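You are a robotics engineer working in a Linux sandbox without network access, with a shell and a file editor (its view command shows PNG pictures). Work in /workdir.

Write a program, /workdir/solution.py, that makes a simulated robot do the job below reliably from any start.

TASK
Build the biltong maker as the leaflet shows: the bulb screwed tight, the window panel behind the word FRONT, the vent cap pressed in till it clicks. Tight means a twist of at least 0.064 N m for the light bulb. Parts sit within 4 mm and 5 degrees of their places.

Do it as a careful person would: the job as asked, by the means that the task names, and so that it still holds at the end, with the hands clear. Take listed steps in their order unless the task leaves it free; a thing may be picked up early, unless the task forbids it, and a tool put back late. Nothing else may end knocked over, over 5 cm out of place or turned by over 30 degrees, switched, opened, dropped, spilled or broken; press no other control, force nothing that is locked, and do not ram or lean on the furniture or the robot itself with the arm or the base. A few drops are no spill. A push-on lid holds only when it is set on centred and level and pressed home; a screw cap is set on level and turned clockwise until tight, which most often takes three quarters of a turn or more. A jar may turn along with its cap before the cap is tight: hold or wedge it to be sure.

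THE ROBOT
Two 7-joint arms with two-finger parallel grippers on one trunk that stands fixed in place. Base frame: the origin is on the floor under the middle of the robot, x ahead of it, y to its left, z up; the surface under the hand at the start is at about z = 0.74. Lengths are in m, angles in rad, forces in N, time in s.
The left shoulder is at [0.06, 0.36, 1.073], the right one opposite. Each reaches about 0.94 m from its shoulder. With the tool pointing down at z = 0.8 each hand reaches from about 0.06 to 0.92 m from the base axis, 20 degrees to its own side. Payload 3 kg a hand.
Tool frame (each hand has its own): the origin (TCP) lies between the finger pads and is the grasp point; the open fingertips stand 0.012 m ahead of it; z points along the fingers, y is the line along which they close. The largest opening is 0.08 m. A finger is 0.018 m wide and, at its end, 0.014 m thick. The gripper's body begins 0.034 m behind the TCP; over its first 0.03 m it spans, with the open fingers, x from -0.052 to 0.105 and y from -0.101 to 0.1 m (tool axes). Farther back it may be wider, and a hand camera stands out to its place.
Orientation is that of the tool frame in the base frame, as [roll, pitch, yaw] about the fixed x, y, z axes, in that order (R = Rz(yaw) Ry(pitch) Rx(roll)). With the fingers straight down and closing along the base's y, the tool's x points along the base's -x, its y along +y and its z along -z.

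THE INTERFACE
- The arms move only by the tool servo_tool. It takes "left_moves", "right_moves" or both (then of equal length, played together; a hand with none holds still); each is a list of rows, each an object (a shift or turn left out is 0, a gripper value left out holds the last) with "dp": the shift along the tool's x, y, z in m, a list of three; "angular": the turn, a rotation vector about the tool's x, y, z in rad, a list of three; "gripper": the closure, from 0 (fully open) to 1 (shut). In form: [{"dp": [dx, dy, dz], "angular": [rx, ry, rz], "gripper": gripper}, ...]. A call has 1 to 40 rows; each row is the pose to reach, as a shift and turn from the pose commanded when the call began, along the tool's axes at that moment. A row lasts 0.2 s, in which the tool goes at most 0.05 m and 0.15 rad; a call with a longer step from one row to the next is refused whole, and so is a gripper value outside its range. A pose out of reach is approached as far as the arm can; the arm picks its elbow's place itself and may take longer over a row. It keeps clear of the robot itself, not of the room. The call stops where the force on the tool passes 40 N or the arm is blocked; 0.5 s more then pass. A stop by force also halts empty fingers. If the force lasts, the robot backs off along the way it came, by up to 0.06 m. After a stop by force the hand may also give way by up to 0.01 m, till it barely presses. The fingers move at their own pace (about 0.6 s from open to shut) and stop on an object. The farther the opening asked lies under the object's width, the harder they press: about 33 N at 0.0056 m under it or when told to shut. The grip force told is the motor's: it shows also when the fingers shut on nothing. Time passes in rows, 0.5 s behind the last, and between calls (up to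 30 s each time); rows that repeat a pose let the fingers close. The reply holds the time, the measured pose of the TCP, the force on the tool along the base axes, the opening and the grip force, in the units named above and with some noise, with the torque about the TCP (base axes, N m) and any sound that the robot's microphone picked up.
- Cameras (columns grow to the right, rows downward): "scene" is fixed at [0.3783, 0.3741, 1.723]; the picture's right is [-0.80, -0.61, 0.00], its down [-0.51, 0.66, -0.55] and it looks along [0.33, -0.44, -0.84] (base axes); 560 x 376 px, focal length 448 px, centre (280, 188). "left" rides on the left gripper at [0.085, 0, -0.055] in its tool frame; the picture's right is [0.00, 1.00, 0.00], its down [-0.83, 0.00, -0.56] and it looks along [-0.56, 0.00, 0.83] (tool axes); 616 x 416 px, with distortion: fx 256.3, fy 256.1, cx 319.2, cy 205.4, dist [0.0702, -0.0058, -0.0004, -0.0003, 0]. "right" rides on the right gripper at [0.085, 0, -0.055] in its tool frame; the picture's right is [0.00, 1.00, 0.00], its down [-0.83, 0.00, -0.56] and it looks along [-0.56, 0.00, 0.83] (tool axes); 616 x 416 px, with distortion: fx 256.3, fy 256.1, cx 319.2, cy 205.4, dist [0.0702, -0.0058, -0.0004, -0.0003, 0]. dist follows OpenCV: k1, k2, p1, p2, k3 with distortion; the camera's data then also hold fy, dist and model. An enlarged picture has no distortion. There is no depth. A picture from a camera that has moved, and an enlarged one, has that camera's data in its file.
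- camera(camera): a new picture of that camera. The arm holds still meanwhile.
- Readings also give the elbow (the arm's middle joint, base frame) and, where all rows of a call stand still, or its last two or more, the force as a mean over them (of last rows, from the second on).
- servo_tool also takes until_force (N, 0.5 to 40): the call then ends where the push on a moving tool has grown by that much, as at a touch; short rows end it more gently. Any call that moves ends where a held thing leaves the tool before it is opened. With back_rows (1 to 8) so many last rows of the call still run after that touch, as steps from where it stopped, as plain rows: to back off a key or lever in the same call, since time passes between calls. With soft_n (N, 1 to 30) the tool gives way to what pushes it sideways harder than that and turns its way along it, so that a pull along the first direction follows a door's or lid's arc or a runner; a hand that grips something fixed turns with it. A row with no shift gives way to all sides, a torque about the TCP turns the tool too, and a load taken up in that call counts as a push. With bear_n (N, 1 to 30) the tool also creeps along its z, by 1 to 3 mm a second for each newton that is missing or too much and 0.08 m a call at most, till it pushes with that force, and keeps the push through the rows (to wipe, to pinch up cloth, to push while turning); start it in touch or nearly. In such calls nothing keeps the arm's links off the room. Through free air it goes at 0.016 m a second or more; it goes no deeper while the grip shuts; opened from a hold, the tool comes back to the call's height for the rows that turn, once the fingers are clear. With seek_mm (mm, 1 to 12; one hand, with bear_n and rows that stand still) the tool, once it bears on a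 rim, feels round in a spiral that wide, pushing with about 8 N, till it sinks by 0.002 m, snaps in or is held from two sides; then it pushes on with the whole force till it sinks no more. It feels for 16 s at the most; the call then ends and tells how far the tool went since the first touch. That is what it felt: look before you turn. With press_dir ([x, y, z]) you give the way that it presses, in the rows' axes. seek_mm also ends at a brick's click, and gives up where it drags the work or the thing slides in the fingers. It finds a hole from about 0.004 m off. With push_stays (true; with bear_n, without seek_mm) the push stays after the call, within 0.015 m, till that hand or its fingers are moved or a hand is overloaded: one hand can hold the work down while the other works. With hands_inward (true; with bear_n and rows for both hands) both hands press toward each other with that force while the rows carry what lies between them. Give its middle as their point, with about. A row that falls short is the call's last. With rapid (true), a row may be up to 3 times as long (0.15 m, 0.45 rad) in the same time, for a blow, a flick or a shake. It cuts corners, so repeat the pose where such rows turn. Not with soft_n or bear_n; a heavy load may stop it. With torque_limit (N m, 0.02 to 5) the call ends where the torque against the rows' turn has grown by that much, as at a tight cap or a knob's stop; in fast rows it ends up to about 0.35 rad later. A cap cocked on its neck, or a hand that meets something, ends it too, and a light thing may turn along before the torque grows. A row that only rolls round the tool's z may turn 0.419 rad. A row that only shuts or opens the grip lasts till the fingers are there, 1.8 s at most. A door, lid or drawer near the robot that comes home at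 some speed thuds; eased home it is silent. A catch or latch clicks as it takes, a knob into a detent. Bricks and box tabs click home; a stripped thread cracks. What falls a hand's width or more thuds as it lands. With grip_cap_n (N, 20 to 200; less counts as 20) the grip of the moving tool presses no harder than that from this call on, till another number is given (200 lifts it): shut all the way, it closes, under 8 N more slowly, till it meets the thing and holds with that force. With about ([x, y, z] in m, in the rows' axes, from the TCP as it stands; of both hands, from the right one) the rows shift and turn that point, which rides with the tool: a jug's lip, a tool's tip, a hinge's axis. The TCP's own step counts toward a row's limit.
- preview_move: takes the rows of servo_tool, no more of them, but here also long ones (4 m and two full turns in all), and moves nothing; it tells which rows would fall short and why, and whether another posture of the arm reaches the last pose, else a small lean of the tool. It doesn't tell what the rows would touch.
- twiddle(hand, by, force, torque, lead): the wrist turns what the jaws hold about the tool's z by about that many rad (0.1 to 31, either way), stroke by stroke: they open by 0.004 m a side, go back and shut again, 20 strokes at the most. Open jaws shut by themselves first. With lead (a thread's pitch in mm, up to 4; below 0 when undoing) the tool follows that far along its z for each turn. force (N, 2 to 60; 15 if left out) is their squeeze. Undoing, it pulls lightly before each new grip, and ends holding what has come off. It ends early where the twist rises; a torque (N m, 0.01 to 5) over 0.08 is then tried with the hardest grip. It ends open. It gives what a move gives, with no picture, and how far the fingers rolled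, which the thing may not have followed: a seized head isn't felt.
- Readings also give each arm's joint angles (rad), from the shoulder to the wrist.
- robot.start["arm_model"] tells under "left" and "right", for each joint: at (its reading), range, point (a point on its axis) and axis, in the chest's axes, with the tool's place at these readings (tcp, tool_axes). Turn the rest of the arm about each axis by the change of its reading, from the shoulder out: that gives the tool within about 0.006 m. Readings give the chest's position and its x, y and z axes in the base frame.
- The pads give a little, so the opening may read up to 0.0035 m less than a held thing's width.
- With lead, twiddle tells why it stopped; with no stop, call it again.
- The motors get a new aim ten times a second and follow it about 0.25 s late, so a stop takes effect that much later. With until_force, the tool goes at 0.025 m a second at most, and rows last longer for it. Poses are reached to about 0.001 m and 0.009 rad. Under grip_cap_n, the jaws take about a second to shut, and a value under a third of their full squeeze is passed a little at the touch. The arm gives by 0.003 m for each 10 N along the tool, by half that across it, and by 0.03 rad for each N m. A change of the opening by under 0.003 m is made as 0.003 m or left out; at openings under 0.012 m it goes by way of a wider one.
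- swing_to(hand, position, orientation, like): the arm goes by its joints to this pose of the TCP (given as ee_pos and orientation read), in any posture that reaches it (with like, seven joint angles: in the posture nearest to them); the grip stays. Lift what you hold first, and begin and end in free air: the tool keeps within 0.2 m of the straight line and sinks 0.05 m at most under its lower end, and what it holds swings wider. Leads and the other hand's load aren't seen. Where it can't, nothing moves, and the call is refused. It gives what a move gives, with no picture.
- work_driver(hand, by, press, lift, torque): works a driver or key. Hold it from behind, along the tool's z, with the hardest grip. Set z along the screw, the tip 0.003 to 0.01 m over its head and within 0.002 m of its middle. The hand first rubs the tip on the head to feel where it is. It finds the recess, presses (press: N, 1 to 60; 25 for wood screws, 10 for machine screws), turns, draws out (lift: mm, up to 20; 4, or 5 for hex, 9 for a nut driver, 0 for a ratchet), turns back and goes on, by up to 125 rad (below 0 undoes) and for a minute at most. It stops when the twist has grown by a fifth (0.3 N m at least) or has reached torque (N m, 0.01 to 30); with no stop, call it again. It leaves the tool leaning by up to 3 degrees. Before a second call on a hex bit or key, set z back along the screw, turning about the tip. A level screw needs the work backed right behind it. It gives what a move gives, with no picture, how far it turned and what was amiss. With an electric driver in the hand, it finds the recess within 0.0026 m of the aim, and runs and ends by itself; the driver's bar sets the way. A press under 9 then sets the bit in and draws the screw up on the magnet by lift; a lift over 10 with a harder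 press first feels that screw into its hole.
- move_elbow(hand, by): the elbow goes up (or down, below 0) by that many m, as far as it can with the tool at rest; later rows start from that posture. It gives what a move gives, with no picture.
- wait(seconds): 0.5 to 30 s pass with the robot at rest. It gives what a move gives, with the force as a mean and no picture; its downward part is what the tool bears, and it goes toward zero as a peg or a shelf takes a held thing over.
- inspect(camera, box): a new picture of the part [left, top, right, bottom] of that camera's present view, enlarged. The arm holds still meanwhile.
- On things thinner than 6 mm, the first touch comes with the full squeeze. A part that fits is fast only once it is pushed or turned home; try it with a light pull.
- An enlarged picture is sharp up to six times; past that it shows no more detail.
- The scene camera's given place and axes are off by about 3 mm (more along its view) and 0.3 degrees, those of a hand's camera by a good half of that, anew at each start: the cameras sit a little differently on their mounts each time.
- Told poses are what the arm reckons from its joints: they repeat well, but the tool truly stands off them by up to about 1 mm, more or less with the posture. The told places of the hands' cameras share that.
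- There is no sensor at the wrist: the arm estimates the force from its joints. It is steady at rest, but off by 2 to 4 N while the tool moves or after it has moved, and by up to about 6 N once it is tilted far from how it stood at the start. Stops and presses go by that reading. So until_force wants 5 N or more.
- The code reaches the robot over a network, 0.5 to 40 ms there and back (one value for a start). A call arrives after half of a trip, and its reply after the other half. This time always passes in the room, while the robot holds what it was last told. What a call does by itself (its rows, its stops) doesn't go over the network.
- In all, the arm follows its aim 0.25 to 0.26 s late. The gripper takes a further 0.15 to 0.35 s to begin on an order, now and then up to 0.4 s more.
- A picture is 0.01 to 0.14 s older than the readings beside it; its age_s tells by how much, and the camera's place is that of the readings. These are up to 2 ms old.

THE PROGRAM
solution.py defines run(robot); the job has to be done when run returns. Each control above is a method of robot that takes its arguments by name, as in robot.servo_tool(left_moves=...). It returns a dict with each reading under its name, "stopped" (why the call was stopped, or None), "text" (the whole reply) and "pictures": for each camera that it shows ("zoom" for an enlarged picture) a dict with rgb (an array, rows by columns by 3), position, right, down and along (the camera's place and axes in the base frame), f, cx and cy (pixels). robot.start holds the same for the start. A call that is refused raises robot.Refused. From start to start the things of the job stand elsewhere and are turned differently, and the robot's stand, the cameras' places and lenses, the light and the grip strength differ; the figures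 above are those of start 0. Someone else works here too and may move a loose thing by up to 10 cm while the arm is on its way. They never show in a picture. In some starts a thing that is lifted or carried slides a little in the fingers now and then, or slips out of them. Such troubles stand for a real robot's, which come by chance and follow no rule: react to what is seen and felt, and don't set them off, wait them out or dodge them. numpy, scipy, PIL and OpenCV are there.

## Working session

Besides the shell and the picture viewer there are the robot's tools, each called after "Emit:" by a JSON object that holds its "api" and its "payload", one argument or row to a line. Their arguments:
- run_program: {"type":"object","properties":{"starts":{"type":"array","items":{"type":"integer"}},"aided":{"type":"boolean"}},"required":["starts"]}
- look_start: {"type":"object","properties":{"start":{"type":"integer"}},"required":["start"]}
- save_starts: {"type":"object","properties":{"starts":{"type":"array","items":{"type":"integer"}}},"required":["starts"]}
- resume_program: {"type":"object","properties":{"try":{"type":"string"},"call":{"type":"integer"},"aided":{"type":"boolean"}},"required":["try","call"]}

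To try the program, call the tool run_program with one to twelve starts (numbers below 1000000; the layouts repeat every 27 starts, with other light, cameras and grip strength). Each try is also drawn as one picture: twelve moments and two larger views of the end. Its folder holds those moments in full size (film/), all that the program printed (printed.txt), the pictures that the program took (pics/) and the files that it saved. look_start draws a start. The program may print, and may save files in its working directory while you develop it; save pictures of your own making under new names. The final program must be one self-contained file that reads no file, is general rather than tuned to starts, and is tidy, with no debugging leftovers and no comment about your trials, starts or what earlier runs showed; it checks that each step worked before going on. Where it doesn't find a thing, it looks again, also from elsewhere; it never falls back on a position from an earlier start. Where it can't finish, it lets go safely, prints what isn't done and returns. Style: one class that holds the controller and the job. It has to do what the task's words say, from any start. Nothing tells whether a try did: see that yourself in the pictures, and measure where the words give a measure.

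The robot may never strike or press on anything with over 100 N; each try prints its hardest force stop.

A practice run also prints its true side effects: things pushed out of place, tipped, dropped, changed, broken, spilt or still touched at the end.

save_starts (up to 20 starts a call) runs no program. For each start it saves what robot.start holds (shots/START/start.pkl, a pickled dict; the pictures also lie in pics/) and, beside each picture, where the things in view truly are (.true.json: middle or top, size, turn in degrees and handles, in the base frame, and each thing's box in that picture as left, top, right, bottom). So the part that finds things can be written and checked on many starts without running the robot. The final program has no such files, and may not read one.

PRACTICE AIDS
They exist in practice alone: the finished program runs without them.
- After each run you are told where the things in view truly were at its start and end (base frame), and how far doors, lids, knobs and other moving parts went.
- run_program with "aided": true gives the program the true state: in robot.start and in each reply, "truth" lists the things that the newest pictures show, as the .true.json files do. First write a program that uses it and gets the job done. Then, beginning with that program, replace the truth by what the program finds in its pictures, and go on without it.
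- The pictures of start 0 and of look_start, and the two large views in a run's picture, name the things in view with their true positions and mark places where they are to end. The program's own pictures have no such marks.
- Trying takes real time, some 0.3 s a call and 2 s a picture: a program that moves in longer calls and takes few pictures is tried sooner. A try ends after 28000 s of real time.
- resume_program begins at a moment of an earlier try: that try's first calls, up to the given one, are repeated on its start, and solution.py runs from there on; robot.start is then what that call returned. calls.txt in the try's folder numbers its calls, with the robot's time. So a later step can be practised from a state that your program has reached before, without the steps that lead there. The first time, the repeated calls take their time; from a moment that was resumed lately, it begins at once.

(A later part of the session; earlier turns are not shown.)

```bash
cd /workdir && cat src/15_arm.py src/17_grips.py
```

```text
def tool_angles(hand, pose):
    """A tool pose as position, yaw, roll and tilt, the yaw wound as this hand's wrist allows."""
    yaw, roll, pitch = Rotation.from_matrix((pose @ DOWN)[:3, :3]).as_euler("ZXY", degrees=True)
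    middle = -60 * SIDE[hand]
    return np.r_[pose[:3, 3], middle + wrap(yaw - middle), roll, -pitch]


def tool_poses(values):
    poses = np.tile(np.eye(4), (len(values), 1, 1))
    poses[:, :3, :3] = Rotation.from_euler("ZXY", values[:, 3:] * (1, 1, -1), degrees=True).as_matrix()
    poses[:, :3, 3] = values[:, :3]
    return poses @ DOWN


def leg_length(start, end):
    """The length of a leg between two sets of tool angles, a turn of 2 degrees counting as 1 cm."""
    return max(np.linalg.norm(end[:3] - start[:3]), np.abs(end[3:] - start[3:]).sum() / 200)


def path_through(stops, step, ease=False):
    """Tool poses along straight legs, a step apart at most; with ease, each leg starts and ends slowly."""
    values = []
    for start, end in zip(stops[:-1], stops[1:]):
        steps = leg_length(start, end) / step
        share = np.linspace(0, 1, int(np.ceil(steps)) + 1)[1:]
        if ease:
            speed = np.minimum(1, np.arange(1, np.ceil(steps) + 3) / 3)
            speed = np.minimum(speed, speed[::-1])
            share = np.cumsum(speed) / speed.sum()
        values += list(start + share[:, None] * (end - start))
    return tool_poses(np.array(values or stops[-1:]))


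def ways_between(start, end):
    """Ways to try between two sets of tool angles: plain ones by their length, then detours."""
    ways = [[start, end]]
    for height, inward in product(np.arange(0.85, 1.33, 0.04), (1.2, 0.7, 0.62, 0.54, 0.47)):
        rise = [np.r_[stop[:2], max(stop[2], height), stop[3:]] for stop in (start, end)]
        near = [np.r_[min(stop[0], inward), stop[1:]] for stop in rise]
        ways += [[start, near[0], end], [start, near[1], end], [start, *near, end],
                 [start, rise[0], *near, rise[1], end],
                 [start, rise[0], np.r_[near[0][:3], end[3:]], rise[1], end],
                 [start, rise[0], np.r_[near[1][:3], start[3:]], rise[1], end]]
    distinct = {}
    for way in ways:
        way = [way[0], *(b for a, b in zip(way, way[1:]) if leg_length(a, b) > 1e-6)]
        distinct[np.round(way, 3).tobytes()] = way
    random, detours = np.random.default_rng(0), []
    for _ in range(300):
        shares = np.sort(random.random((2, 6)), axis=0)
        swerves = random.normal(size=(2, 6)) * (0.05, 0.07, 0.06, 15, 0, 10) + (0, 0, 0.03, 0, 0, 0)
        detours.append([start, *(start + shares * (end - start) + swerves), end])

    def length(way):
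        return sum(map(leg_length, way, way[1:])) + 0.04 * len(way)

    return sorted(distinct.values(), key=length) + sorted(detours, key=length)


def angle_between(a, b):
    return np.degrees(np.arccos(np.clip(dot(a, b), -1, 1)))


def frames(origins, x_axes, z_axes):
    poses = np.tile(np.eye(4), (len(origins), 1, 1))
    x_axes = unit(x_axes - dot(x_axes, z_axes)[:, None] * z_axes)
    poses[:, :3] = np.stack([x_axes, np.cross(z_axes, x_axes), z_axes, origins], -1)
    return poses


def arm_links(hand, shoulder, poses):
    """For each tool pose, with the elbow up: the arm's reach to spare, and where its links are.

    The room left in the wrist joints counts as reach too, at two millimetres a degree.
    """
    pointing = poses[:, :3, 2]
    knuckle = poses[:, :3, 3] - WRIST_TO_TCP * pointing
    wrist, forearm = knuckle, unit(knuckle - shoulder - (0, 0, UPPER_ARM))
    for _ in range(4):
        outward = knuckle - wrist + FOREARM * forearm
        outward = unit(outward - dot(outward, pointing)[:, None] * pointing)
        wrist = knuckle - WRIST_OFFSET * outward
        span = np.linalg.norm(wrist - shoulder, axis=1)
        along = unit(wrist - shoulder)
        up = unit((0, 0, 1) - along[:, 2:] * along)
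        lift = np.arccos(np.clip((UPPER_ARM ** 2 + span ** 2 - FOREARM ** 2) / (2 * UPPER_ARM * span), -1, 1))
        elbow = shoulder + UPPER_ARM * (np.cos(lift)[:, None] * along + np.sin(lift)[:, None] * up)
        slope = -FOREARM_BEND - np.arcsin(UPPER_ARM * np.sin(lift) / FOREARM)
        forearm = np.cos(slope)[:, None] * along + np.sin(slope)[:, None] * up
    bend = np.degrees(np.arctan2(dot(forearm, outward), dot(forearm, pointing)))
    swivel = angle_between(np.cross(outward, pointing), np.cross(up, along))
    roll = np.degrees(np.arctan2(dot(outward, poses[:, :3, 1]), -dot(outward, poses[:, :3, 0])))
    roll = wrap(roll * SIDE[hand] - (ROLL_INWARD - ROLL_OUTWARD) / 2)
    room = np.minimum.reduce([bend + 9, 170 - bend, 110 - swivel,
                              (ROLL_INWARD + ROLL_OUTWARD) / 2 - 8 - np.abs(roll)])
    spare = np.minimum.reduce([UPPER_ARM + FOREARM - span, span - 0.28, room / 500])
    return spare, link_boxes(hand, elbow, wrist, knuckle, up, pointing)


def link_boxes(hand, elbow, wrist, knuckle, up, pointing):
    """The wrist and the forearm, each as its poses and its boxes; both bulge to the inner side."""
    bulge = np.array([-0.06, 0.125]) * SIDE[hand]
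    wrist_boxes = [box((-0.1, 0.05), 0.06, (-0.085, 0.055)), box((-0.145, -0.035), bulge, 0.055)]
    arm_boxes = [box(0.06, bulge, (-FOREARM, 0)), box(0.06, 0.115, (-FOREARM - 0.06, 0.07 - FOREARM))]
    return [(frames(knuckle, knuckle - wrist, pointing), np.array(wrist_boxes)),
            (frames(wrist, up, unit(wrist - elbow)), np.array(arm_boxes))]


def linkage(model, angles):
    """At these joint angles: the tool's pose, a point on each joint's axis, and those axes."""
    pose, points, axes = model["chest"], [], []
    for point, axis, angle in zip(model["point"], model["axis"], angles - model["at"]):
        points.append(apply(pose, point))
        axes.append(pose[:3, :3] @ axis)
        pose = pose @ about(point, twist(np.r_[0, 0, 0, np.multiply(axis, angle)]))
    tip = shift(*model["tcp"])
    tip[:3, :3] = np.transpose(model["tool_axes"])
    return pose @ tip, np.array(points), np.array(axes)


def swivel_of(model, angles):
    """By how many degrees the elbow's axis is off level."""
    return np.degrees(np.arcsin(linkage(model, angles)[2][3, 2]))


def joint_rates(pose, points, axes):
    return np.vstack([np.cross(axes, pose[:3, 3] - points).T, axes.T])


def joints_for(model, angles, goal):
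    """The joint angles for a nearby tool pose: the arm turns its joints as little as may be."""
    for _ in range(8):
        pose, points, axes = linkage(model, angles)
        rates = joint_rates(pose, points, axes)
        miss = np.r_[goal[:3, 3] - pose[:3, 3], untwist(goal @ inverse(pose))[3:]]
        if np.abs(miss).max() < 0.001:
            break
        for _ in range(2):
            step = rates.T @ np.linalg.solve(rates @ rates.T + 1e-4 * np.eye(6), miss)
            allowed = np.clip(angles + step, *np.transpose(model["range"]))
            rates[:, allowed != angles + step] = 0
        angles = allowed
    return angles


def joints_round(model, angles, third):
    """Joint angles, a small step apart, that swing the elbow round till the third joint has this angle.

    The tool stays where it is. With that joint at zero, the elbow is on top.
    """
    goal, postures = linkage(model, angles)[0], [angles]
    low, high = np.transpose(model["range"])
    way = np.sign(third - angles[2])
    while len(postures) < 80 and way * (third - angles[2]) > 0.02:
        idle = np.linalg.svd(joint_rates(*linkage(model, angles)))[2][-1]
        step = 0.05 * way * idle * np.sign(idle[2])
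        if abs(idle[2]) < 0.1 or (np.where(step > 0, high - angles, angles - low) < 3 * np.abs(step)).any():
            break
        angles = joints_for(model, angles + step, goal)
        postures.append(angles)
    return postures


def joints_along(model, angles, poses):
    """The joint angles as the tool moves on from the first pose, and by how much it falls short."""
    postures, miss = [angles], 0
    for goal in poses[1:] @ inverse(poses[0]) @ linkage(model, angles)[0]:
        postures.append(joints_for(model, postures[-1], goal))
        error = untwist(inverse(goal) @ linkage(model, postures[-1])[0])
        miss = max(miss, np.linalg.norm(error * (1, 1, 1, 0.2, 0.2, 0.2)))
    return postures, miss


def links_at(hand, model, postures):
    places = []
    for angles in postures:
        pose, points, axes = linkage(model, angles)
        knuckle, up = apply(pose, (0, 0, -WRIST_TO_TCP)), np.cross(points[5] - points[3], axes[3])
        places.append((points[3], points[5], knuckle, up, pose[:3, 2]))
    return link_boxes(hand, *np.swapaxes(places, 0, 1))


def separation(poses, boxes, item):
    """How far boxes, carried by each of the poses, keep from a thing; negative when they overlap."""
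    relative = inverse(item.pose) @ poses
    own = relative[:, :3, :3].transpose(0, 2, 1)
    fixed = np.broadcast_to(np.eye(3), own.shape)
    crossed = np.cross(own[:, :, None], fixed[:, None]).reshape(-1, 9, 3)
    crossed[np.linalg.norm(crossed, axis=-1) < 1e-4] = (0, 0, 1)
    axes = np.concatenate([fixed, own, unit(crossed)], 1).transpose(0, 2, 1)
    turned = own @ axes
    theirs = item.shape.boxes
    apart = ((boxes.mean(1) @ turned + relative[:, None, :3, 3] @ axes)[:, :, None]
             - (theirs.mean(1) @ axes)[:, None])
    sizes = ((np.ptp(boxes, axis=1) @ np.abs(turned))[:, :, None]
             + (np.ptp(theirs, axis=1) @ np.abs(axes))[:, None]) / 2
    return (np.abs(apart) - sizes).max(-1).min((1, 2))


def clearance(poses, boxes, things):
    """How far boxes, carried by each of the poses, keep from all the things, up to 5 cm."""
    gaps = np.full(len(poses), 0.05)
    corners = boxes.reshape(-1, 3)
    middles = poses[:, :3] @ np.r_[(corners.min(0) + corners.max(0)) / 2, 1]
    for item in things:
        local, theirs = apply(inverse(item.pose), middles), item.shape.boxes.reshape(-1, 3)
        away = np.linalg.norm(local - np.clip(local, theirs.min(0), theirs.max(0)), axis=1)
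        near = away < np.linalg.norm(np.ptp(corners, axis=0)) / 2 + gaps
        if near.any():
            gaps[near] = np.minimum(gaps[near], separation(poses[near], boxes, item))
    return gaps


def obstacle(pose, *boxes):
    return SimpleNamespace(kind="obstacle", pose=pose, shape=SimpleNamespace(boxes=np.array(boxes)))


def handling(grips, width, spins, force=100, play=0.012, drop=0.003):
    """How a kind of part is handled.

    grips are tool poses in the part's frame, each with a cost; the camera may be on either side.
    width is the part's width between the pads, and play how much wider the fingers open for it.
    spins are the motions after which the part fits its seat as before, and drop is the height
    over its seat from which it may be let go.
    """
    poses = [pose @ turn("z", side) for pose, _ in grips for side in (0, 180)]
    costs = [cost + extra for _, cost in grips for extra in (0, 0.02)]
    return SimpleNamespace(grips=np.array(poses), costs=np.array(costs), width=width,
                           opening=width + play, spins=np.array(spins), force=force, drop=drop)


def turns(axis, step):
    return [turn(axis, angle) for angle in range(0, 360, step)]


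def wide_handling():
    grips = [(end @ tool((-offset, 0, PANEL_HEIGHT - depth), tilt=tilt), 4 * offset + 40 * (0.016 - depth))
             for end, offset, depth, tilt
             in product(turns("z", 180), (0.001, 0.05, 0.095), (0.01, 0.016), (0, 15, 30, 45))]
    return handling(grips, 2 * PANEL_HALF, turns("z", 180))


def gauze_handling():
    """A gauze panel is held over one of the teeth on its ledge."""
    middle = shift(y=(LEDGE_OUT - PANEL_HALF) / 2)
    grips = [(middle @ end @ tool((-offset, 0, height), tilt=tilt),
              4 * abs(offset) + 20 * (height - 0.214) + tilt / 500)
             for end, offset, height, tilt
             in product(turns("z", 180), (-0.0175, 0.0175, 0.045), (0.214, 0.219), (0, 8, 15, 30, 38, 45))]
    return handling(grips, LEDGE_OUT + PANEL_HALF, [np.eye(4)])


def round_handling(height, radius, tilts, spins, **options):
    grips = [(tool((0, 0, height + tilt * 0.0001), yaw, tilt), tilt / 60)
             for yaw, tilt in product(range(0, 360, 30), tilts)]
    return handling(grips, 2 * radius, spins, **options)


def pan_handling():
    grips = [(side @ tool((-0.0495, along, PAN_TOP), yaw=90), 10 * abs(along))
             for side, along in product(turns("z", 180), (0, 0.03, -0.03))]
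    return handling(grips, 0.003, turns("z", 180), play=0.018)


def rod_handling():
    """A rod is round, so the hand may lean to either side of it, and differently in its seat."""
    grips = [(end @ turn("y", roll) @ tool((0, -offset, rise), 90, tilt),
              6 * offset + tilt / 100 + abs(roll) / 100 + 30 * (rise - 0.004))
             for end, roll, (offset, tilt), rise
             in product(turns("z", 180), (0, 10, -10), ((0, 0), (0.03, 0), (0.06, 0), (0.09, 0), (0, 25), (0.09, 25)),
                        (0.004, 0.008))]
    spins = [turn("y", roll) @ end for roll in (0, 10, -10, 20, -20) for end in turns("z", 180)]
    return handling(grips, 2 * ROD_RADIUS, spins, play=0.006, drop=0.007)


def base_handling():
    grips = [(tool((0, side * 0.0662, UPRIGHT_TOP - 0.012), tilt=tilt), tilt / 100)
             for side, tilt in product((1, -1), (0, 20))]
    return handling(grips, 0.012, [np.eye(4)])


HANDLING = {
    "bulb": round_handling(BULB_CENTRE + 0.008, BULB_RADIUS, [0], turns("z", 30), force=20),
    "cap": round_handling(CAP_SPIGOT + 0.013, CAP_RADIUS, (0, 15, 30), turns("z", 30), play=0.02),
    "lid": round_handling(LID_TOP + 0.0135, COLLAR_RADIUS, (0, 12, 24), turns("z", 180), play=0.02),
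    "back": wide_handling(), "window": wide_handling(), "gauze": gauze_handling(),
    "pan": pan_handling(), "rod": rod_handling(), "base": base_handling(),
}
MEETINGS = [shift(0.54, 0, 0.85) @ turn("z", yaw) for yaw in (-110, -70, 70, 110)]


def lifting(item):
    """The poses by which a part leaves its place: a panel goes up and along its slot."""
    if item.kind not in PANELS:
        return np.array([shift(z=0.05) @ item.pose])
    back = -0.07 * np.sign(item.pose[0, 0])
    return item.pose @ np.array([shift(z=0.04), shift(back, 0, PANEL_HEIGHT + 0.015)])


def edge_first(seat, edge, tilt, depth, back, snug):
    """The poses that take a part into a seat of this depth, leading with the given point.

    Tilted, and set back from the wall, the part dips that point into the seat. It then goes snug
    up to the wall, which leaves all the play to its other end, and is levelled.
    """
    toward, up = unit(np.multiply(edge, (1, 1, 0))), np.array([0, 0, 1])
    dipped = about(edge, twist(np.r_[0, 0, 0, np.radians(tilt) * np.cross(up, toward)]))
    stops = [(-back, depth + 0.004), (-back, depth - 0.005), (snug, depth - 0.005)]
    poses = [seat @ shift(*(along * toward + height * up)) for along, height in stops]
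    return [*(pose @ dipped for pose in poses), poses[-1]]


def swaying(rim, across=0.0025, along=0.0):
    """Poses that sink slowly past the one at the rim of a seat, swaying so as to drop into it."""
    angles = np.radians(np.arange(12) * (120 if along else 180))
    heights = np.linspace(0.002, -0.0025, len(angles))
    return [shift(z=height) @ rim @ shift(along * np.sin(angle), across * np.cos(angle))
            for angle, height in zip(angles, heights)]
```

```bash
cd /workdir && cat src/20_vision.py
```

```text
def make_view(picture, hand, tool_pose, hands):
    """A picture with its camera's told place on the hand and the hands that may hide things."""
    camera = np.eye(4)
    camera[:3] = np.array([picture[key] for key in ("right", "down", "along", "position")]).T
    light = cv2.GaussianBlur(picture["rgb"].astype(np.float32), (0, 0), 0.6) + 8
    return SimpleNamespace(light=light, focal=picture["f"], hand=hand, hands=hands,
                           centre=np.array([picture["cx"], picture["cy"]]) - 0.5,
                           tool=tool_pose, lens=inverse(tool_pose) @ camera, camera=camera, maps={})


def project(view, points):
    local = apply(inverse(view.camera), points)
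    return local[..., :2] / np.maximum(local[..., 2:], 1e-3) * view.focal + view.centre


def in_picture(view, pixels):
    return ((pixels > 2) & (pixels < np.array(view.light.shape[1::-1]) - 3)).all(-1)


def sample(image, pixels):
    flat = pixels.reshape(-1, pixels.shape[-2], 2).astype(np.float32)
    values = cv2.remap(image, flat, None, cv2.INTER_LINEAR, borderMode=cv2.BORDER_REPLICATE)
    return values.reshape(pixels.shape[:-1] + image.shape[2:])


def hidden(eye, points, things, skin=0.0007):
    """Which of the points the things hide from the eye."""
    blocked = np.zeros(points.shape[:-1], bool)
    for item in things:
        into = inverse(item.pose)
        start = apply(into, eye)
        rays = apply(into, points) - start
        rays[np.abs(rays) < 1e-9] = 1e-9
        for low, high in item.shape.boxes:
            if ((low < start) & (start < high)).all():
                continue
            first, second = (low + skin - start) / rays, (high - skin - start) / rays
            enter, leave = np.minimum(first, second).max(-1), np.maximum(first, second).min(-1)
            blocked |= (enter < leave) & (enter > 0) & (enter < 1)
    return blocked


def colour_map(view, name):
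    """How surely each pixel shows the named colour, from 0 to 1."""
    red, green, blue = np.log(np.moveaxis(view.light, -1, 0))
    warm, light = red - blue, (red + green + blue) / 3

    def above(value, level, width):
        return np.clip((value - level) / width + 0.5, 0, 1)

    leaf = above(green - (red + blue) / 2, 0.12, 0.06) * (1 - above(warm, 0.15, 0.1))
    wood, table = above(warm, 0.22, 0.12), above(-warm, 0.2, 0.1) * (1 - leaf)
    plain = np.clip(1 - wood - table - leaf, 0, 1)
    level = np.median(light[table > 0.5]) if (table > 0.5).any() else np.median(light)
    white = plain * above(light, min(level + 0.25, 5.4), 0.2)
    return {"wood": wood, "table": table, "green": leaf, "plain": plain, "white": white,
            "grey": plain - white, "tinted": 1 - plain, "solid": 1 - table,
            "dark": above(level - light, 0.45, 0.4) * (1 - table)}[name].astype(np.float32)


def colours(view, name):
    """A view's map of the named colour, or with "free" of what no hand covers; each is made once."""
    if name not in view.maps:
        view.maps[name] = free_pixels(view) if name == "free" else colour_map(view, name)
    return view.maps[name]


def plan_view(views, name, height, grid):
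    """The named colour as the views show it at this height, and where they show it at all."""
    points = np.dstack([grid, np.full(grid.shape[:2], height)])
    total, weight = np.zeros((2,) + grid.shape[:2], np.float32)
    for view in views:
        eye, pixels = view.camera[:3, 3], project(view, points)
        steep = unit(eye - points)[..., 2] ** 6
        seen = steep * in_picture(view, pixels) * sample(colours(view, "free"), pixels)
        total += seen * sample(colours(view, name), pixels)
        weight += seen
    return (total + 0.003) / (weight + 0.01)


def free_pixels(view):
    """A mask of the pixels that no hand covers."""
    mask = np.ones(view.light.shape[:2], np.float32)
    for hand in view.hands:
        for corners in hand.shape.boxes:
            points = apply(hand.pose, box_skin(corners, 0.03))
            points = points[apply(inverse(view.camera), points)[:, 2] > 0.03]
            if len(points):
                hull = cv2.convexHull(project(view, points).astype(np.int32))
                cv2.fillConvexPoly(mask, hull, 0.0)
    return mask


def scan(views, kind, height, region, count=1, step=0.003):
    """The likeliest places of a kind of thing standing at this height, with their scores."""
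    form = SHAPES[kind]
    pad = int(0.19 / step)
    xs, ys = (np.arange(low - pad * step, high + pad * step, step) for low, high in region)
    grid = np.dstack(np.meshgrid(xs, ys, indexing="ij"))
    maps = [plan_view(views, name, height + points[0, 2], grid) for name, points in form.marks]
    rows, columns = len(xs) - 2 * pad, len(ys) - 2 * pad
    yaws = np.arange(-90, 90, 3.0) if form.period else [0.0]
    best, best_yaw = np.zeros((2, rows, columns), np.float32)
    for yaw in yaws:
        score = np.ones((rows, columns), np.float32)
        for colours, (_, points) in zip(maps, form.marks):
            cells = np.round(apply(turn("z", yaw), points)[:, :2] / step).astype(int) + pad
            score *= 0.1 + 0.9 * sum(colours[i:i + rows, j:j + columns] for i, j in cells) / len(cells)
        best_yaw[score > best] = yaw
        best = np.maximum(best, score)
    found = []
    for _ in range(count):
        i, j = np.unravel_index(best.argmax(), best.shape)
        pose = shift(xs[i + pad], ys[j + pad], height) @ turn("z", best_yaw[i, j])
        found.append((float(best[i, j]) ** (1 / len(maps)), pose))
        cv2.circle(best, (int(j), int(i)), int(0.012 / step), 0.0, -1)
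    return found


def likeness(views, item):
    """How well the colours in the views suit a thing at its pose, from 0 to 1."""
    scores = []
    for name, points in item.shape.marks:
        spots = apply(item.pose, points)
        scores.append(0.1 + 0.9 * plan_view(views, name, spots[0, 2], spots[None, :, :2]).mean())
    return np.prod(scores) ** (1 / len(scores))


def core_shown(views, item, poses, others):
    """For each pose of a thing, the share of its core that has the right colour in the views."""
    if not item.shape.core:
        return np.ones(len(poses))
    name, points = item.shape.core
    spots = np.array([apply(pose, points) for pose in poses])
    total = weight = np.full(len(poses), 0.01)
    for view in views:
        pixels = project(view, spots)
        seen = in_picture(view, pixels) & ~hidden(view.camera[:3, 3], spots, [*others, *view.hands])
        total, weight = total + dot(seen, sample(colours(view, name), pixels)), weight + seen.sum(1)
    return total / weight


def lines_of(item, eye):
    """The pieces of line that a thing shows to an eye, in the thing's frame."""
    eye = apply(inverse(item.pose), eye)
    lines = [item.shape.pieces]
    for *ends, radii in item.shape.cones:
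        axis, sight = np.subtract(ends[1], ends[0]), eye - ends[0]
        side = np.cross(unit(axis), sight)
        facing = (radii[0] + (radii[1] - radii[0]) * (sight @ axis) / (axis @ axis)) / np.linalg.norm(side)
        if abs(facing) < 0.9:
            front, flank = facing * unit(np.cross(side, axis)), np.sqrt(1 - facing ** 2) * unit(side)
            lines.append(pieces([ends + np.outer(radii, front + way * flank) for way in (1, -1)]))
    for centre, radius in item.shape.balls:
        sight = eye - centre
        share = radius / np.linalg.norm(sight)
        across = unit(np.cross(sight, (0.3, 0.1, 1)))
        axes = np.array([across, np.cross(unit(sight), across), unit(sight)])
        rim = np.array(ring(radius * np.sqrt(1 - share ** 2), radius * share)) @ axes
        lines.append(rim[rim.mean(1)[:, 2] > -0.5 * radius] + centre)
    return np.concatenate(lines)


def lever(frame, points, gradients):
    """How values with these gradients at these points change with a twist in this frame."""
    local = gradients @ frame[:3, :3]
    return np.c_[local, np.cross(apply(inverse(frame), points), local)]


def trace(view, item, others, reach, peaks=6):
    """Looks for edges in a picture, up to reach to both sides of each visible line of a thing."""
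    eye = view.camera[:3, 3]
    lines = apply(item.pose, lines_of(item, eye))
    ends = project(view, lines)
    length = np.linalg.norm(ends[:, 1] - ends[:, 0], axis=1)
    depth = apply(inverse(view.camera), lines.mean(1))[:, 2]
    keep = in_picture(view, ends).all(1) & (length > 1.5) & (depth > 0.03)
    tested = lines[:, :1] + np.array([0.1, 0.5, 0.9])[:, None] * (lines[:, 1:] - lines[:, :1])
    keep[keep] = ~hidden(eye, tested[keep], [item, *others, *view.hands]).any(1)
    if keep.sum() < 3:
        return None
    lines, ends, length, depth = lines[keep], ends[keep], length[keep], depth[keep]
    along, pixel = ends[:, 1] - ends[:, 0], depth / view.focal
    normal = unit(along[:, ::-1] * (1, -1))
    half = int(np.clip(reach / np.median(pixel), 4, 90))
    spots = ends[:, :1] + np.linspace(0.1, 0.9, 8)[:, None] * along[:, None]
    steps = np.arange(-half - 2, half + 3)
    profile = sample(view.light, spots[:, :, None] + steps[:, None] * normal[:, None, None]).mean(1)
    slope = np.linalg.norm(profile[:, 2:] ** 1.5 - profile[:, :-2] ** 1.5, axis=-1)
    before, at, after = slope[:, :-2], slope[:, 1:-1], slope[:, 2:]
    contrast = np.linalg.norm(np.log(profile[:, 3:-1] / profile[:, 1:-3]), axis=-1)
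    crest = np.where((at >= before) & (at > after) & (contrast > 0.025), contrast, 0)
    place = steps[2:-2] + (before - after) / np.minimum(2 * (before - 2 * at + after), -1e-6)
    order = np.argsort(-crest, axis=1)[:, :peaks]
    crest, place = (np.take_along_axis(values, order, 1) for values in (crest, place))
    middle = lines.mean(1)
    sideways = np.c_[normal, -dot(normal, project(view, middle) - view.centre) / view.focal]
    return SimpleNamespace(view=view, item=item, points=middle, pixel=pixel,
                           gradients=sideways @ view.camera[:3, :3].T,
                           weight=np.clip(length / 12, 0.3, 1), strength=crest / (crest + 0.12),
                           offsets=np.where(crest > 0, place, 0) * pixel[:, None])


def settle(traces, rows, sigmas, spent, starts, scales):
    """From each start, the steps that bring the lines onto nearby edges, and how each line matches.

    rows tell how each line moves with the unknowns, sigmas how far these may be off, and spent
    how far they have gone already.
    """
    offsets, strength, pixel, weight = (np.concatenate([getattr(t, key) for t in traces])
                                        for key in ("offsets", "strength", "pixel", "weight"))
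    noise = np.hypot(0.0005, 0.5 * pixel)
    steps = starts
    for scale in scales:
        width = np.hypot(scale, 0.7 * pixel)[:, None]
        gaps = offsets - (steps @ rows.T)[..., None]
        pull = strength / (1 + (gaps / width) ** 2) ** 2
        pick = pull.argmax(-1)
        aims = offsets[np.arange(len(offsets)), pick]
        match = pull.max(-1) * weight
        weighted = rows.T * (match / np.hypot(noise, scale / 2) ** 2)[:, None]
        normal = weighted @ rows + np.diag(sigmas ** -2.0)
        right = dot(weighted, aims[:, None]) - spent / sigmas ** 2
        steps = np.linalg.solve(normal, right[..., None])[..., 0]
    return steps, match, weight


def fit(views, loose, fixed, mounts, calibrate=False):
    """Moves the loose things till their lines lie on the edges in the views.

    loose holds pairs of a thing and how far its pose may be off, as a shift and a turn in its
    pivot's frame; if the base is among them, the parts built into it go along with it. Each view's
    camera gives a little too; with calibrate, so do the camera mounts. Each loose thing gets a
    quality, from 0 to 1.
    """
    items = [item for item, _ in loose]
    sigmas = [np.r_[sigma[:3], np.radians(sigma[3:])] + 1e-5 for _, sigma in loose]
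    sigmas += [VIEW_ERROR] * len(views) + [MOUNT_ERROR * (1 if calibrate else 1e-3)] * len(HANDS)
    sigmas = np.array(sigmas)
    spent = np.zeros_like(sigmas)
    priors, told = [item.pose for item in items], dict(mounts)
    random = np.random.default_rng(0)
    base = next((i for i, item in enumerate(items) if item.kind == "base"), None)
    riders = [i for i, item in enumerate(items) if item.seat is not None and base is not None]

    def around(i):
        return [other for other in (*items, *fixed) if other is not items[i]]

    def placed(i, step):
        return priors[i] @ items[i].pivot @ twist(step) @ inverse(items[i].pivot)

    def place_all():
        for i, item in enumerate(items):
            item.pose = placed(i, spent[i])
        for i in riders:
            items[i].pose = items[base].pose @ inverse(priors[base]) @ items[i].pose
        for hand, step in zip(HANDS, spent[-len(HANDS):]):
            mounts[hand] = told[hand] @ CAMERA @ twist(step) @ inverse(CAMERA)
        for view, step in zip(views, spent[len(items):]):
            view.camera = view.tool @ mounts[view.hand] @ view.lens @ twist(step)

    def improve(chosen, reach, starts, scales):
        place_all()
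        traces, rows = [], []
        for (v, view), i in product(enumerate(views), chosen):
            found = trace(view, items[i], around(i), reach)
            if found:
                block = np.zeros((len(found.points),) + sigmas.shape)
                joints = {i: (1, items[i].pose @ items[i].pivot), len(items) + v: (-1, view.camera),
                          HANDS.index(view.hand) - len(HANDS): (-1, view.tool @ CAMERA)}
                if i in riders and base in chosen:
                    joints[base] = 1, items[base].pose @ items[base].pivot
                for index, (sign, frame) in joints.items():
                    block[:, index] = sign * lever(frame, found.points, found.gradients)
                traces.append(found)
                rows.append(block.reshape(len(block), -1))
        if not traces:
            return
        steps, match, weight = settle(traces, np.vstack(rows), sigmas.ravel(), spent.ravel(),
                                      starts.reshape(len(starts), -1), scales)
        totals = spent + steps.reshape(starts.shape)
        owners = np.concatenate([[id(t.item)] * len(t.points) for t in traces])
        for i in chosen:
            poses = [placed(i, total[i]) for total in totals]
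            match[:, owners == id(items[i])] *= core_shown(views, items[i], poses, around(i))[:, None]
        best = (match.sum(1) - 0.15 * ((totals / sigmas) ** 2).sum((1, 2))).argmax()
        moved = [*chosen, *range(len(items), len(spent))]
        spent[moved] = totals[best, moved]
        for i in chosen:
            own = owners == id(items[i])
            items[i].quality = match[best, own].sum() / (weight[own].sum() + 2)

    for i, item in sorted(enumerate(items), key=lambda pair: pair[0] != base and pair[0] not in riders):
        item.quality = 0.0
        size = np.linalg.norm(item.shape.skin - item.pivot[:3, 3], axis=1).max()
        play = sigmas[i, :3].max() + size * sigmas[i, 3:].max()
        starts = np.zeros((80,) + sigmas.shape)
        starts[1:, i] = random.normal(size=(79, 6)) * sigmas[i]
        first = np.clip(play / 4, 0.001, 0.004)
        improve([i, *riders] if i == base else [i], 2 * play + 0.004, starts, np.geomspace(first, 0.0007, 7))
    for scale in (0.001, 0.0006):
        improve(range(len(items)), 0.004, np.zeros((1,) + sigmas.shape), [scale, 0.0005, 0.0004])
    place_all()


def lean_of(item, base_pose):
    """The angle by which a built-in panel leans; other parts don't lean."""
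    top = apply(inverse(base_pose @ item.seat) @ item.pose, (0, 0, PANEL_HEIGHT))
    return -np.degrees(top[1] / PANEL_HEIGHT) if item.kind in PANELS else 0.0


def overlaps(item, things, depth):
    """Whether a thing reaches this deep into one of the others; a rod may lie in its rest."""
    things = [other for other in things if {other.kind, item.kind} != {"rest", "rod"}]
    depth = min(depth, np.ptp(item.shape.skin, axis=0).min() / 3)
    return clearance(item.pose[None], item.shape.boxes, things)[0] < -depth
```

```bash
cd /workdir && cat src/30_motion.py src/40_look.py
```

```text
def wide_seat(end):
    """The seat of the back panel (1) or the window (-1) in the base's frame."""
    return shift(end * GROOVE_X, 0, GROOVE_FLOOR) @ turn("z", -90 * end)


def gauze_seat(end):
    return shift(0, end * GROOVE_Y, GROOVE_FLOOR) @ turn("z", 90 + 90 * end)


def rod_seat(notch):
    return shift(notch * NOTCH_PITCH, 0, GROOVE_FLOOR + NOTCH_FLOOR + ROD_RADIUS)


def walls(base_pose):
    """The room that the four panels will take, with some to spare."""
    return obstacle(base_pose, *(corners for side in (1, -1) for corners in (
        box((side * 0.063, side * 0.082), 0.122, (0, BOX_TOP)),
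        box(0.082, (side * 0.09, side * 0.122), (0, BOX_TOP)))))


CLUTTER = obstacle(np.eye(4), box((0.4, 2), 2, (0, TABLE + COLLAR_TOP)))


def shortfall(value, enough):
    """A cost that is nothing at enough, one at zero and forbidding below zero."""
    return np.clip(1 - value / enough, 0, None) ** 2 + FORBIDDEN * (value < 0)


class Builder:
    """The robot's controller, what it knows of the table, and the steps of the job."""

    def __init__(self, robot):
        self.robot, self.now = robot, robot.start
        chest = shift(*self.now["chest position"])
        chest[:3, :3] = np.transpose(self.now["chest axes"])
        self.models = {hand: {**self.now["arm_model"][hand], "chest": chest} for hand in HANDS}
        self.shoulders = {hand: apply(chest, self.models[hand]["point"][0]) for hand in HANDS}
        self.lenses = self.now["pictures"]
        self.mounts = {hand: np.eye(4) for hand in HANDS}
        self.held = dict.fromkeys(HANDS)
        self.courses = {hand: [] for hand in HANDS}
        self.room = [obstacle(np.eye(4), box((0.4, 2), 2, (0, TABLE)))]
        self.things = []
        self.base = self.base_start = None
        self.views = []
        self.passes = {}
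        self.sounds = []

    # Moving

    def call(self, name, **arguments):
        reply = getattr(self.robot, name)(**arguments)
        self.now = {**self.now, **reply}
        self.sounds += [line for line in reply["text"].splitlines() if line.startswith("heard")]
        for hand, item in self.held.items():
            if item:
                item.pose = self.pose(hand) @ inverse(item.pivot)
                if self.width(hand) < 0.6 * item.gripped - 0.0002:
                    self.forget_hold(hand)
                    raise RuntimeError(f"the {item.kind} slipped out of the fingers")
        return reply

    def forget_hold(self, hand):
        if self.held[hand]:
            self.held[hand].pivot, self.held[hand] = np.eye(4), None

    def hand_with(self, item):
        return next((hand for hand in HANDS if self.held[hand] is item), None)

    def pose(self, hand):
        return shift(*self.now[hand + "_ee_pos"]) @ turn("xyz", np.degrees(self.now[hand + "_orientation"]))

    def width(self, hand):
        return self.now[hand + "_width"]

    def joints(self, hand):
        return np.array(self.now[hand + "_joint angles"])

    def others(self, *items):
        return [other for other in self.things if not any(other is item for item in items)]

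    def arm(self, hand):
        """The hand and its arm where they are, as obstacles."""
        links = links_at(hand, self.models[hand], [self.joints(hand)])
        return [obstacle(self.pose(hand), *hand_boxes(self.width(hand))),
                *(obstacle(poses[0], *boxes) for poses, boxes in links)]

    def arm_at(self, hand, *poses):
        """The hand and its arm at each of the tool poses, with the elbow up, as obstacles."""
        return [obstacle(place, *boxes) for places, boxes in self.limbs(hand, np.array(poses)) for place in places]

    def limbs(self, hand, poses):
        return [(poses, hand_boxes(OPEN)), *arm_links(hand, self.shoulders[hand], poses)[1]]

    def margins(self, hand, poses, width, things, load=None):
        """For each tool pose: the reach to spare, the arm's clearance, and that of fingers and load."""
        spare, links = arm_links(hand, self.shoulders[hand], poses)
        things, boxes = things + self.room, hand_boxes(width)
        body = [clearance(poses, boxes[:5], things)]
        body += [clearance(places, corners, things) for places, corners in links]
        tip = clearance(poses, boxes[5:], things)
        if load:
            tip = np.minimum(tip, clearance(poses @ inverse(load.pivot), load.shape.boxes, things))
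        return spare, np.min(body, axis=0), tip

    def follow(self, hand, path, width=None, **options):
        """Sends the tool through the poses, one to a row, and tells whether it got through."""
        grip = {} if width is None else {"gripper": float(np.clip(1 - width / OPEN, 0, 1))}
        for first in range(0, len(path), 40):
            steps = [untwist(inverse(self.pose(hand)) @ pose) for pose in path[first:first + 40]]
            rows = [{"dp": step[:3].tolist(), "angular": step[3:].tolist(), **grip} for step in steps]
            self.call("servo_tool", **{hand + "_moves": rows}, **options)
            if self.now["stopped"]:
                return False
        return True

    def move(self, hand, *goals, step=None, **options):
        """Moves the tool straight from goal to goal."""
        stops = [tool_angles(hand, pose) for pose in (self.pose(hand), *goals)]
        step = step or (0.022 if self.held[hand] else 0.038)
        return self.follow(hand, path_through(stops, step, ease=True), **options)

    def set_width(self, hand, width):
        closure = float(np.clip(1 - width / OPEN, 0, 1))
        self.call("servo_tool", **{hand + "_moves": [{"gripper": closure}, {}]})

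    def path_to(self, hand, *stops):
        """The tool's pose, and from there on the poses by which it passes the stops."""
        here = self.pose(hand)
        return np.concatenate([here[None], path_through([tool_angles(hand, here), *stops], 0.02)])

    def route(self, hand, goal, things):
        """The stops of a clear way to the goal, as tool angles, and how far it is from being clear."""
        ways = ways_between(tool_angles(hand, self.pose(hand)), tool_angles(hand, goal))
        best = None
        for way in ways:
            path = self.path_to(hand, *way)
            ramp = 0.004 * np.arange(len(path)) - 0.003
            lack = 0
            margins = self.margins(hand, path, self.width(hand), things, self.held[hand])
            for values, enough in zip(margins, (0.012, 0.018, 0.018)):
                wanted = np.minimum(enough, np.minimum(values[0] + ramp, values[-1] + ramp[::-1]))
                lack = max(lack, (wanted - values).max())
            if best is None or lack < best[1]:
                best = way, lack
            if lack <= 0:
                break
        return best

    def travel(self, hand, *course):
        """Takes the tool to the first pose of a course, ready to go on straight through the rest."""
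        other, things = OTHER[hand], self.others(self.held[hand])
        self.courses[hand] = course
        if not self.held[other] and not self.parked(other) and self.crosses(hand, course, things):
            self.park(other)
        self.go(hand, course[0], things)
        if len(course) > 1:
            path = self.path_to(hand, *(tool_angles(hand, pose) for pose in course[1:]))
            self.swing(hand, self.best_swing(hand, path, things + self.arm(other), 10)[2])

    def crosses(self, hand, course, things):
        """Whether the way to a course, or the course itself, leads close by the other arm."""
        way, _ = self.route(hand, course[0], things)
        path = self.path_to(hand, *way, *(tool_angles(hand, pose) for pose in course))
        _, *alone = self.margins(hand, path, OPEN, [], self.held[hand])
        _, *beside = self.margins(hand, path, OPEN, self.arm(OTHER[hand]), self.held[hand])
        return (np.array(beside) < np.minimum(alone, 0.03)).any()

    def go(self, hand, goal, things):
        things = things + self.arm(OTHER[hand])
        way, lack = self.route(hand, goal, things + [CLUTTER])
        if lack > 0:
            way, lack = self.route(hand, goal, things)
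        if lack > 0.01:
            raise RuntimeError(f"the {hand} hand finds no clear way")
        for stop in way[1:]:
            self.advance(hand, stop, things)
        miss = untwist(inverse(goal) @ self.pose(hand))
        if np.linalg.norm(miss[:3]) > 0.01 or np.linalg.norm(miss[3:]) > 0.08:
            raise RuntimeError(f"the {hand} hand fell short of its goal")

    def advance(self, hand, end, things):
        """Goes one leg of a way, in parts if the elbow would else drift into something."""
        path = self.path_to(hand, end)
        cost, lack, swing = self.best_swing(hand, path, things, 30)
        if cost > 0.003 and len(path) > 6:
            self.advance(hand, (tool_angles(hand, path[0]) + end) / 2, things)
            self.advance(hand, end, things)
        elif lack > 0.02:
            raise RuntimeError(f"the {hand} elbow finds no clear way")
        else:
            self.swing(hand, swing)
            if not self.move(hand, path[-1]):
                raise RuntimeError(f"the {hand} hand met something on its way")

    def best_swing(self, hand, path, things, swivel_left):
        """How to swing the elbow so that it stays clear, though it drifts round, along the path.

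        It gives a cost, the clearance or reach that is still lacking, and the joint angles to pass.
        At the path's end the elbow should be no farther round than swivel_left.
        """
        def gaps(links):
            return np.min([clearance(places, boxes, things + self.room) for places, boxes in links], 0)

        model, options = self.models[hand], []
        wanted = np.minimum(gaps(arm_links(hand, self.shoulders[hand], path)[1]) - 0.004, 0.025)
        for third in (self.joints(hand)[2], 0, 0.3, -0.3, 0.6, -0.6, 0.9, -0.9):
            swing = joints_round(model, self.joints(hand), third)
            postures, miss = joints_along(model, swing[-1], path)
            before, after = (gaps(links_at(hand, model, part)) for part in (swing, postures))
            lack = max(min(before[0], wanted[0]) - before.min(), (wanted - after).max(), miss - 0.002, 0)
            drift = max(abs(swivel_of(model, postures[-1])) - swivel_left, 40 * (abs(postures[-1][2]) - 1), 0)
            options.append((lack + drift / 2000, lack, swing))
            if options[-1][0] < 0.001:
                break
        return min(options, key=lambda option: option[0])

    def swing(self, hand, postures):
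        """Swings the elbow through the postures, in steps so small that the tool keeps its place."""
        place = {"position": self.now[hand + "_ee_pos"], "orientation": self.now[hand + "_orientation"]}
        for angles in postures[:0:-12][::-1]:
            self.call("swing_to", hand=hand, like=angles.tolist(), **place)

    def parked(self, hand):
        return np.linalg.norm(self.pose(hand)[:3, 3] - PARK[hand]) < 0.02

    def park(self, hand):
        self.go(hand, tool(PARK[hand]), self.others(self.held[hand]))

    # Looking

    def look(self, hand, points=None):
        """An enlarged picture of the points, or of nearly all that the hand's camera sees."""
        lens = self.lenses[hand]
        size = np.array(lens["rgb"].shape[1::-1])
        low, high = size * (0.1, 0), size * (0.9, 0.8)
        if points is not None:
            local = apply(inverse(self.pose(hand) @ CAMERA), points)
            spots = np.clip(local[:, :2] / np.maximum(local[:, 2:], 0.02), -1.3, 1.3)
            spots *= 1 + lens["dist"][0] * dot(spots, spots)[:, None]
            pixels = spots * lens["f"] + (lens["cx"], lens["cy"])
            low = np.clip(pixels.min(0) - 15, 0, size - 70)
            high = np.clip(pixels.max(0) + 15, low + 70, size)
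        reply = self.call("inspect", camera=hand, box=[int(value) for value in (*low, *high)])
        hands = [self.arm(hand)[0], *self.arm(OTHER[hand])]
        view = make_view(reply["pictures"]["zoom"], hand, self.pose(hand), hands)
        view.camera = view.tool @ self.mounts[hand] @ view.lens
        return view

    def vantage(self, hand, points, azimuth, elevation, distance):
        """A free tool pose from which the camera sees the points, looking about the given way."""
        options = product(np.arange(-90, 91, 15), range(-9, 76, 12), (-0.05, 0, 0.07, 0.15),
                          (0, 25, -25), (0, 15))
        around, dips, farther, aside, raised = np.array(list(options)).T
        sights = sight_line(azimuth + around, dips)
        eyes = (points.min(0) + points.max(0)) / 2 - sights * (distance + farther[:, None])
        poses = tool_poses(np.c_[eyes, azimuth + around + aside, 0 * aside, 56 - dips + raised])
        poses = poses @ shift(*-CAMERA[:3, 3])
        cost = (angle_between(sights, sight_line(azimuth, elevation)) / 25 + 5 * np.abs(farther)
                + np.abs(aside) / 100 + raised / 100)
        load = self.held[OTHER[hand]]
        arm = self.arm(OTHER[hand]) if load else []
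        ahead = self.arm_at(OTHER[hand], *self.courses[OTHER[hand]][-2:]) if load else []
        spare, body, tip = self.margins(hand, poses, OPEN, self.things + arm + ahead)
        cost += shortfall(spare - 0.015, 0.03) + shortfall(np.minimum(body, tip) - 0.02, 0.028)
        cost += FORBIDDEN * (poses[:, 0, 3] < NEAREST)
        order = np.argsort(cost)[:60]
        for i in order:
            local = apply(inverse(poses[i] @ CAMERA), points)
            outside = (np.abs(local[:, :2]) > local[:, 2:] * (1.1, 0.75)).any(1)
            screens = [*self.others(load), *arm, obstacle(poses[i], *hand_boxes(OPEN))]
            cost[i] += 4 * (outside | hidden(eyes[i], points, screens, skin=0.002)).mean()
        best = order[cost[order].argmin()]
        return poses[best], cost[best]

    def observe(self, hand, points, azimuth, elevation, distance=0.3, frame=None):
        """Goes to see the points, and takes a picture of the frame's points or of these."""
        pose, cost = self.vantage(hand, points, azimuth, elevation, distance)
        if cost >= FORBIDDEN:
            raise RuntimeError(f"the {hand} hand finds no place to look from")
        self.travel(hand, pose)
        return self.look(hand, points if frame is None else frame)

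    def refit(self, views, *loose, calibrate=False):
        """Fits things to the views, and tells whether all of them were found there."""
        items, before = [item for item, _ in loose], self.base.pose
        for item in items:
            if item.seat is not None:
                item.pose = before @ item.seat @ turn("x", lean_of(item, before))
        fit(views, loose, self.others(*items), self.mounts, calibrate)
        for item in self.others(*items):
            if item.seat is not None:
                item.pose = self.base.pose @ inverse(before) @ item.pose
        for hand, item in self.held.items():
            if item:
                item.pivot = inverse(item.pose) @ self.pose(hand)
        return all(item.quality > FOUND for item in items)

    def search(self, views, kind, things, region=WORKSPACE):
        """The best thing of a kind in the views that overlaps none of these things, or None."""
        height = TABLE + {"bulb": 0.004, "rod": 0.013}.get(kind, 0)
        found = []
        for score, pose in scan(views, kind, height, region, {"rod": 20, "holder": 10}.get(kind, 3)):
            item = thing(kind, pose)
            if kind == "rod":
                pose[2, 3] = TABLE + (ROD_ON_REST if self.on_rest(pose) else ROD_RADIUS)
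            if score < LIKELY or overlaps(item, things, 0.012):
                continue
            standing = self.in_slots(item, "window") if kind == "holder" else []
            fit(views, [(item, ROUGHLY)], things + standing, self.mounts)
            score = likeness(views, item)
            if score > ALIKE and item.quality > FOUND and not overlaps(item, things, 0.003):
                found.append((score * item.quality, item))
        return max(found, key=lambda pair: pair[0])[1] if found else None

    def on_rest(self, pose):
        return any((np.abs(apply(inverse(rest.pose), pose[:3, 3])[:2]) < (0.045, 0.05)).all()
                   for rest in self.all_of("rest"))

    def all_of(self, *kinds):
        return [item for item in self.things if item.kind in kinds]

    def in_slots(self, holder, kind):
        return [thing(kind, holder.pose @ shift(0, SLOT_PITCH * (slot - 1.5), SLOT_FLOOR))
                for slot in range(4)]

    def overview(self, stations):
        """Pictures of the table from above, the hands at each pair of places in turn."""
        views = []
        for station in stations:
            for hand, (x, y) in station.items():
                if not self.held[hand]:
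                    self.travel(hand, tool((x, y, 1.23), tilt=-8))
                    views.append(self.look(hand))
        return views

    def rise(self):
        """Takes both hands up from where they start, to see the table from above."""
        for hand in HANDS:
            x, y, z = self.pose(hand)[:3, 3]
            self.move(hand, tool((max(x, 0.5), y, z + 0.02)), tool((max(x, 0.55), min(y, 0.3), 1.2)))

    def survey(self):
        """Finds all the parts, the holder, the rod rest and what stands round them."""
        self.things, self.room = [], self.room[:1]
        self.views = self.overview(STATIONS)
        self.base = self.discover("base")
        self.find_room(self.views)
        self.discover("lid")
        holder = self.discover("holder")
        self.things += self.in_slots(holder, "window")
        self.calibrate(self.views)
        self.base_start = self.base.pose
        self.find_panels(self.views)
        for kind in ("pan", "rest", "rod", "rod", "rod", "cap"):
            self.discover(kind)
        self.room.append(obstacle(self.discover("bulb").pose, *disc_boxes(0.02, (-0.004, 0.02))))

    def discover(self, kind):
        """Adds a thing of this kind to those that are known, looking from elsewhere if need be."""
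        item = self.search(self.views, kind, self.things)
        if not item:
            self.views += self.overview(MORE_STATIONS)
            item = self.search(self.views, kind, self.things)
        if not item:
            raise RuntimeError(f"no {kind} is to be seen")
        self.things.append(item)
        return item

    def find_room(self, views):
        """Takes what lies left of the table's edge, and the paper behind the base, as tall obstacles."""
        xs, ys = np.arange(0.5, 1.2, 0.005), np.arange(-0.8, 0.9, 0.005)
        grid = np.dstack(np.meshgrid(xs, ys, indexing="ij"))
        table = plan_view(views, "table", TABLE, grid)[xs < 0.8] > 0.6
        boxes = [box((-1, 2), (ys[table.mean(0) > 0.3].max(), 2), (0, 2))]
        paper = (plan_view(views, "plain", TABLE, grid) > 0.7).astype(np.uint8)
        paper = cv2.morphologyEx(paper, cv2.MORPH_OPEN, np.ones((2, 10), np.uint8))
        x, y, _ = self.base.pose[:3, 3]
        for left in np.arange(y + 0.1, y - 0.6, -0.1):
            rows = paper[:, (ys <= left) & (ys > left - 0.1)].any(1) & (xs > x + 0.12)
            if rows.any():
                foot = xs[rows.argmax()]
                boxes += [box((foot + lean, 2), (left - 0.1, left), (0, TABLE + height))
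                          for lean, height in ((0, 0.1), (0.02, 0.2), (0.04, 0.28))]
        self.room.append(obstacle(np.eye(4), *boxes))

    def calibrate(self, views):
        """Looks at the base from several sides to learn how the cameras sit, and where FRONT is."""
        socket = apply(self.base.pose, [(0, 0, UPRIGHT_TOP - 0.03)])
        frame = apply(self.base.pose, self.base.shape.skin)
        close = []
        for hand in reversed(HANDS):
            for azimuth, elevation in ((15, 75), (80, 55), (0, 40)):
                close.append(self.observe(hand, socket, -SIDE[hand] * azimuth, elevation, 0.28, frame))
        if not self.refit(close + views, (self.base, ROUGHLY), calibrate=True):
            raise RuntimeError("the base is not where it was seen")
        face = np.array(list(product([-0.085], np.linspace(-0.06, 0.06, 120), np.linspace(0.01, 0.026, 12))))
        light = sample(close[-1].light, project(close[-1], apply(self.base.pose, face))).mean(-1)
        if (light < 0.7 * np.percentile(light, 70)).mean() < 0.05:
            self.base.pose = self.base.pose @ turn("z", 180)

    def find_panels(self, views):
        """Tells which panel stands in each slot of the holder, and how."""
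        holder = self.all_of("holder")[0]
        frame = apply(holder.pose, box_skin(box(0.123, 0.1, (0, BOX_TOP)), 1))
        tops = apply(holder.pose, box_skin(box((-0.1, 0), 0.08, (0.15, BOX_TOP)), 1))
        views = views + [self.observe("left", tops, heading(holder.pose) + aside, 45, 0.33, frame)
                         for aside in (-20, 10)]
        self.refit(views, (holder, ROUGHLY))
        self.things = self.others(*self.all_of("window"))
        panels = self.in_slots(holder, "window")
        for slot, blank in enumerate(panels):
            options = [thing("window", blank.pose), thing("gauze", blank.pose),
                       thing("gauze", blank.pose @ turn("z", 180))]
            for option in options:
                fit(views, [(option, STANDING)], self.things + panels[:slot] + panels[slot + 1:], self.mounts)
            panels[slot] = max(options, key=lambda option: option.quality)
        wide = [panel for panel in panels if panel.kind == "window"]
        if len(wide) != 2:
            raise RuntimeError("the holder doesn't hold two wide and two gauze panels")
        edge = dots(0.1, (0, 0), PANEL_HEIGHT, 0.01)
        green = colours(views[-1], "green")
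        max(wide, key=lambda panel: sample(green, project(views[-1], apply(panel.pose, edge))).mean()).kind = "back"
        self.things += panels

    def look_round(self, item, directions):
        """Pictures of a thing from these directions, each by the free hand that gets there best."""
        views, points = [], skin_of(item)
        for azimuth, elevation in directions:
            cost, hand = min((self.vantage(hand, points, azimuth, elevation, 0.35)[1], hand)
                             for hand in HANDS if not self.held[hand])
            if cost < FORBIDDEN:
                frame = apply(shift(*item.pose[:3, 3]), box_skin(box(0.12, 0.12, 0), 1))
                views.append(self.observe(hand, points, azimuth, elevation, 0.35, np.vstack([points, frame])))
        return views

    def find_again(self, part):
        """Looks over the table anew, for this part above all, and follows what has been moved."""
        views = self.overview(STATIONS)
        if part and not self.hand_with(part):
            below = thing(part.kind, shift(z=part.home[2, 3] - part.pose[2, 3]) @ part.pose)
            views += self.look_round(below, [(0, 75), (0, 45)])
        for item in self.all_of("base", "holder", "lid", "pan", "rest", "rod", "bulb", "cap", *PANELS):
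            if item.seat is None and not self.hand_with(item) and item is not part:
                self.follow_up(item, views)
        if part and not self.hand_with(part) and not self.follow_up(part, views):
            if not self.follow_up(part, views + self.overview(MORE_STATIONS)):
                raise RuntimeError(f"the {part.kind} is nowhere to be seen")

    def follow_up(self, item, views):
        """Finds a thing where it was, or else wherever it fits better, and tells whether it did."""
        riders = [other for other in self.things if self.rides_on(other, item)]
        things = self.others(item, *riders)
        options = [thing(item.kind, pose) for pose in (item.pose, item.home)]
        for option in options:
            fit(views, [(option, SLID if item.kind in PANELS else ROUGHLY)], things + riders, self.mounts)
        if item.kind not in PANELS:
            options.append(self.search(views, item.kind, things))
        best = max(filter(None, options), key=lambda option: option.quality)
        if best.quality < FOUND:
            return False
        if best.quality > options[0].quality + 0.03 or item.kind in PANELS:
            if item.shape.period == 180 and abs(wrap(heading(best.pose) - heading(item.pose))) > 90:
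                best.pose = best.pose @ turn("z", 180)
            for rider in riders:
                rider.pose = rider.home = best.pose @ inverse(item.pose) @ rider.pose
            item.pose = item.home = best.pose
        return True

    def rides_on(self, item, carrier):
        """Whether a thing goes along when the base or the holder is moved."""
        if carrier.kind == "holder":
            inside = np.abs(apply(inverse(carrier.pose), item.pose[:3, 3])) < (0.1, 0.1, 0.02)
            return item.kind in PANELS and inside.all()
        return carrier.kind == "base" and item.seat is not None
```

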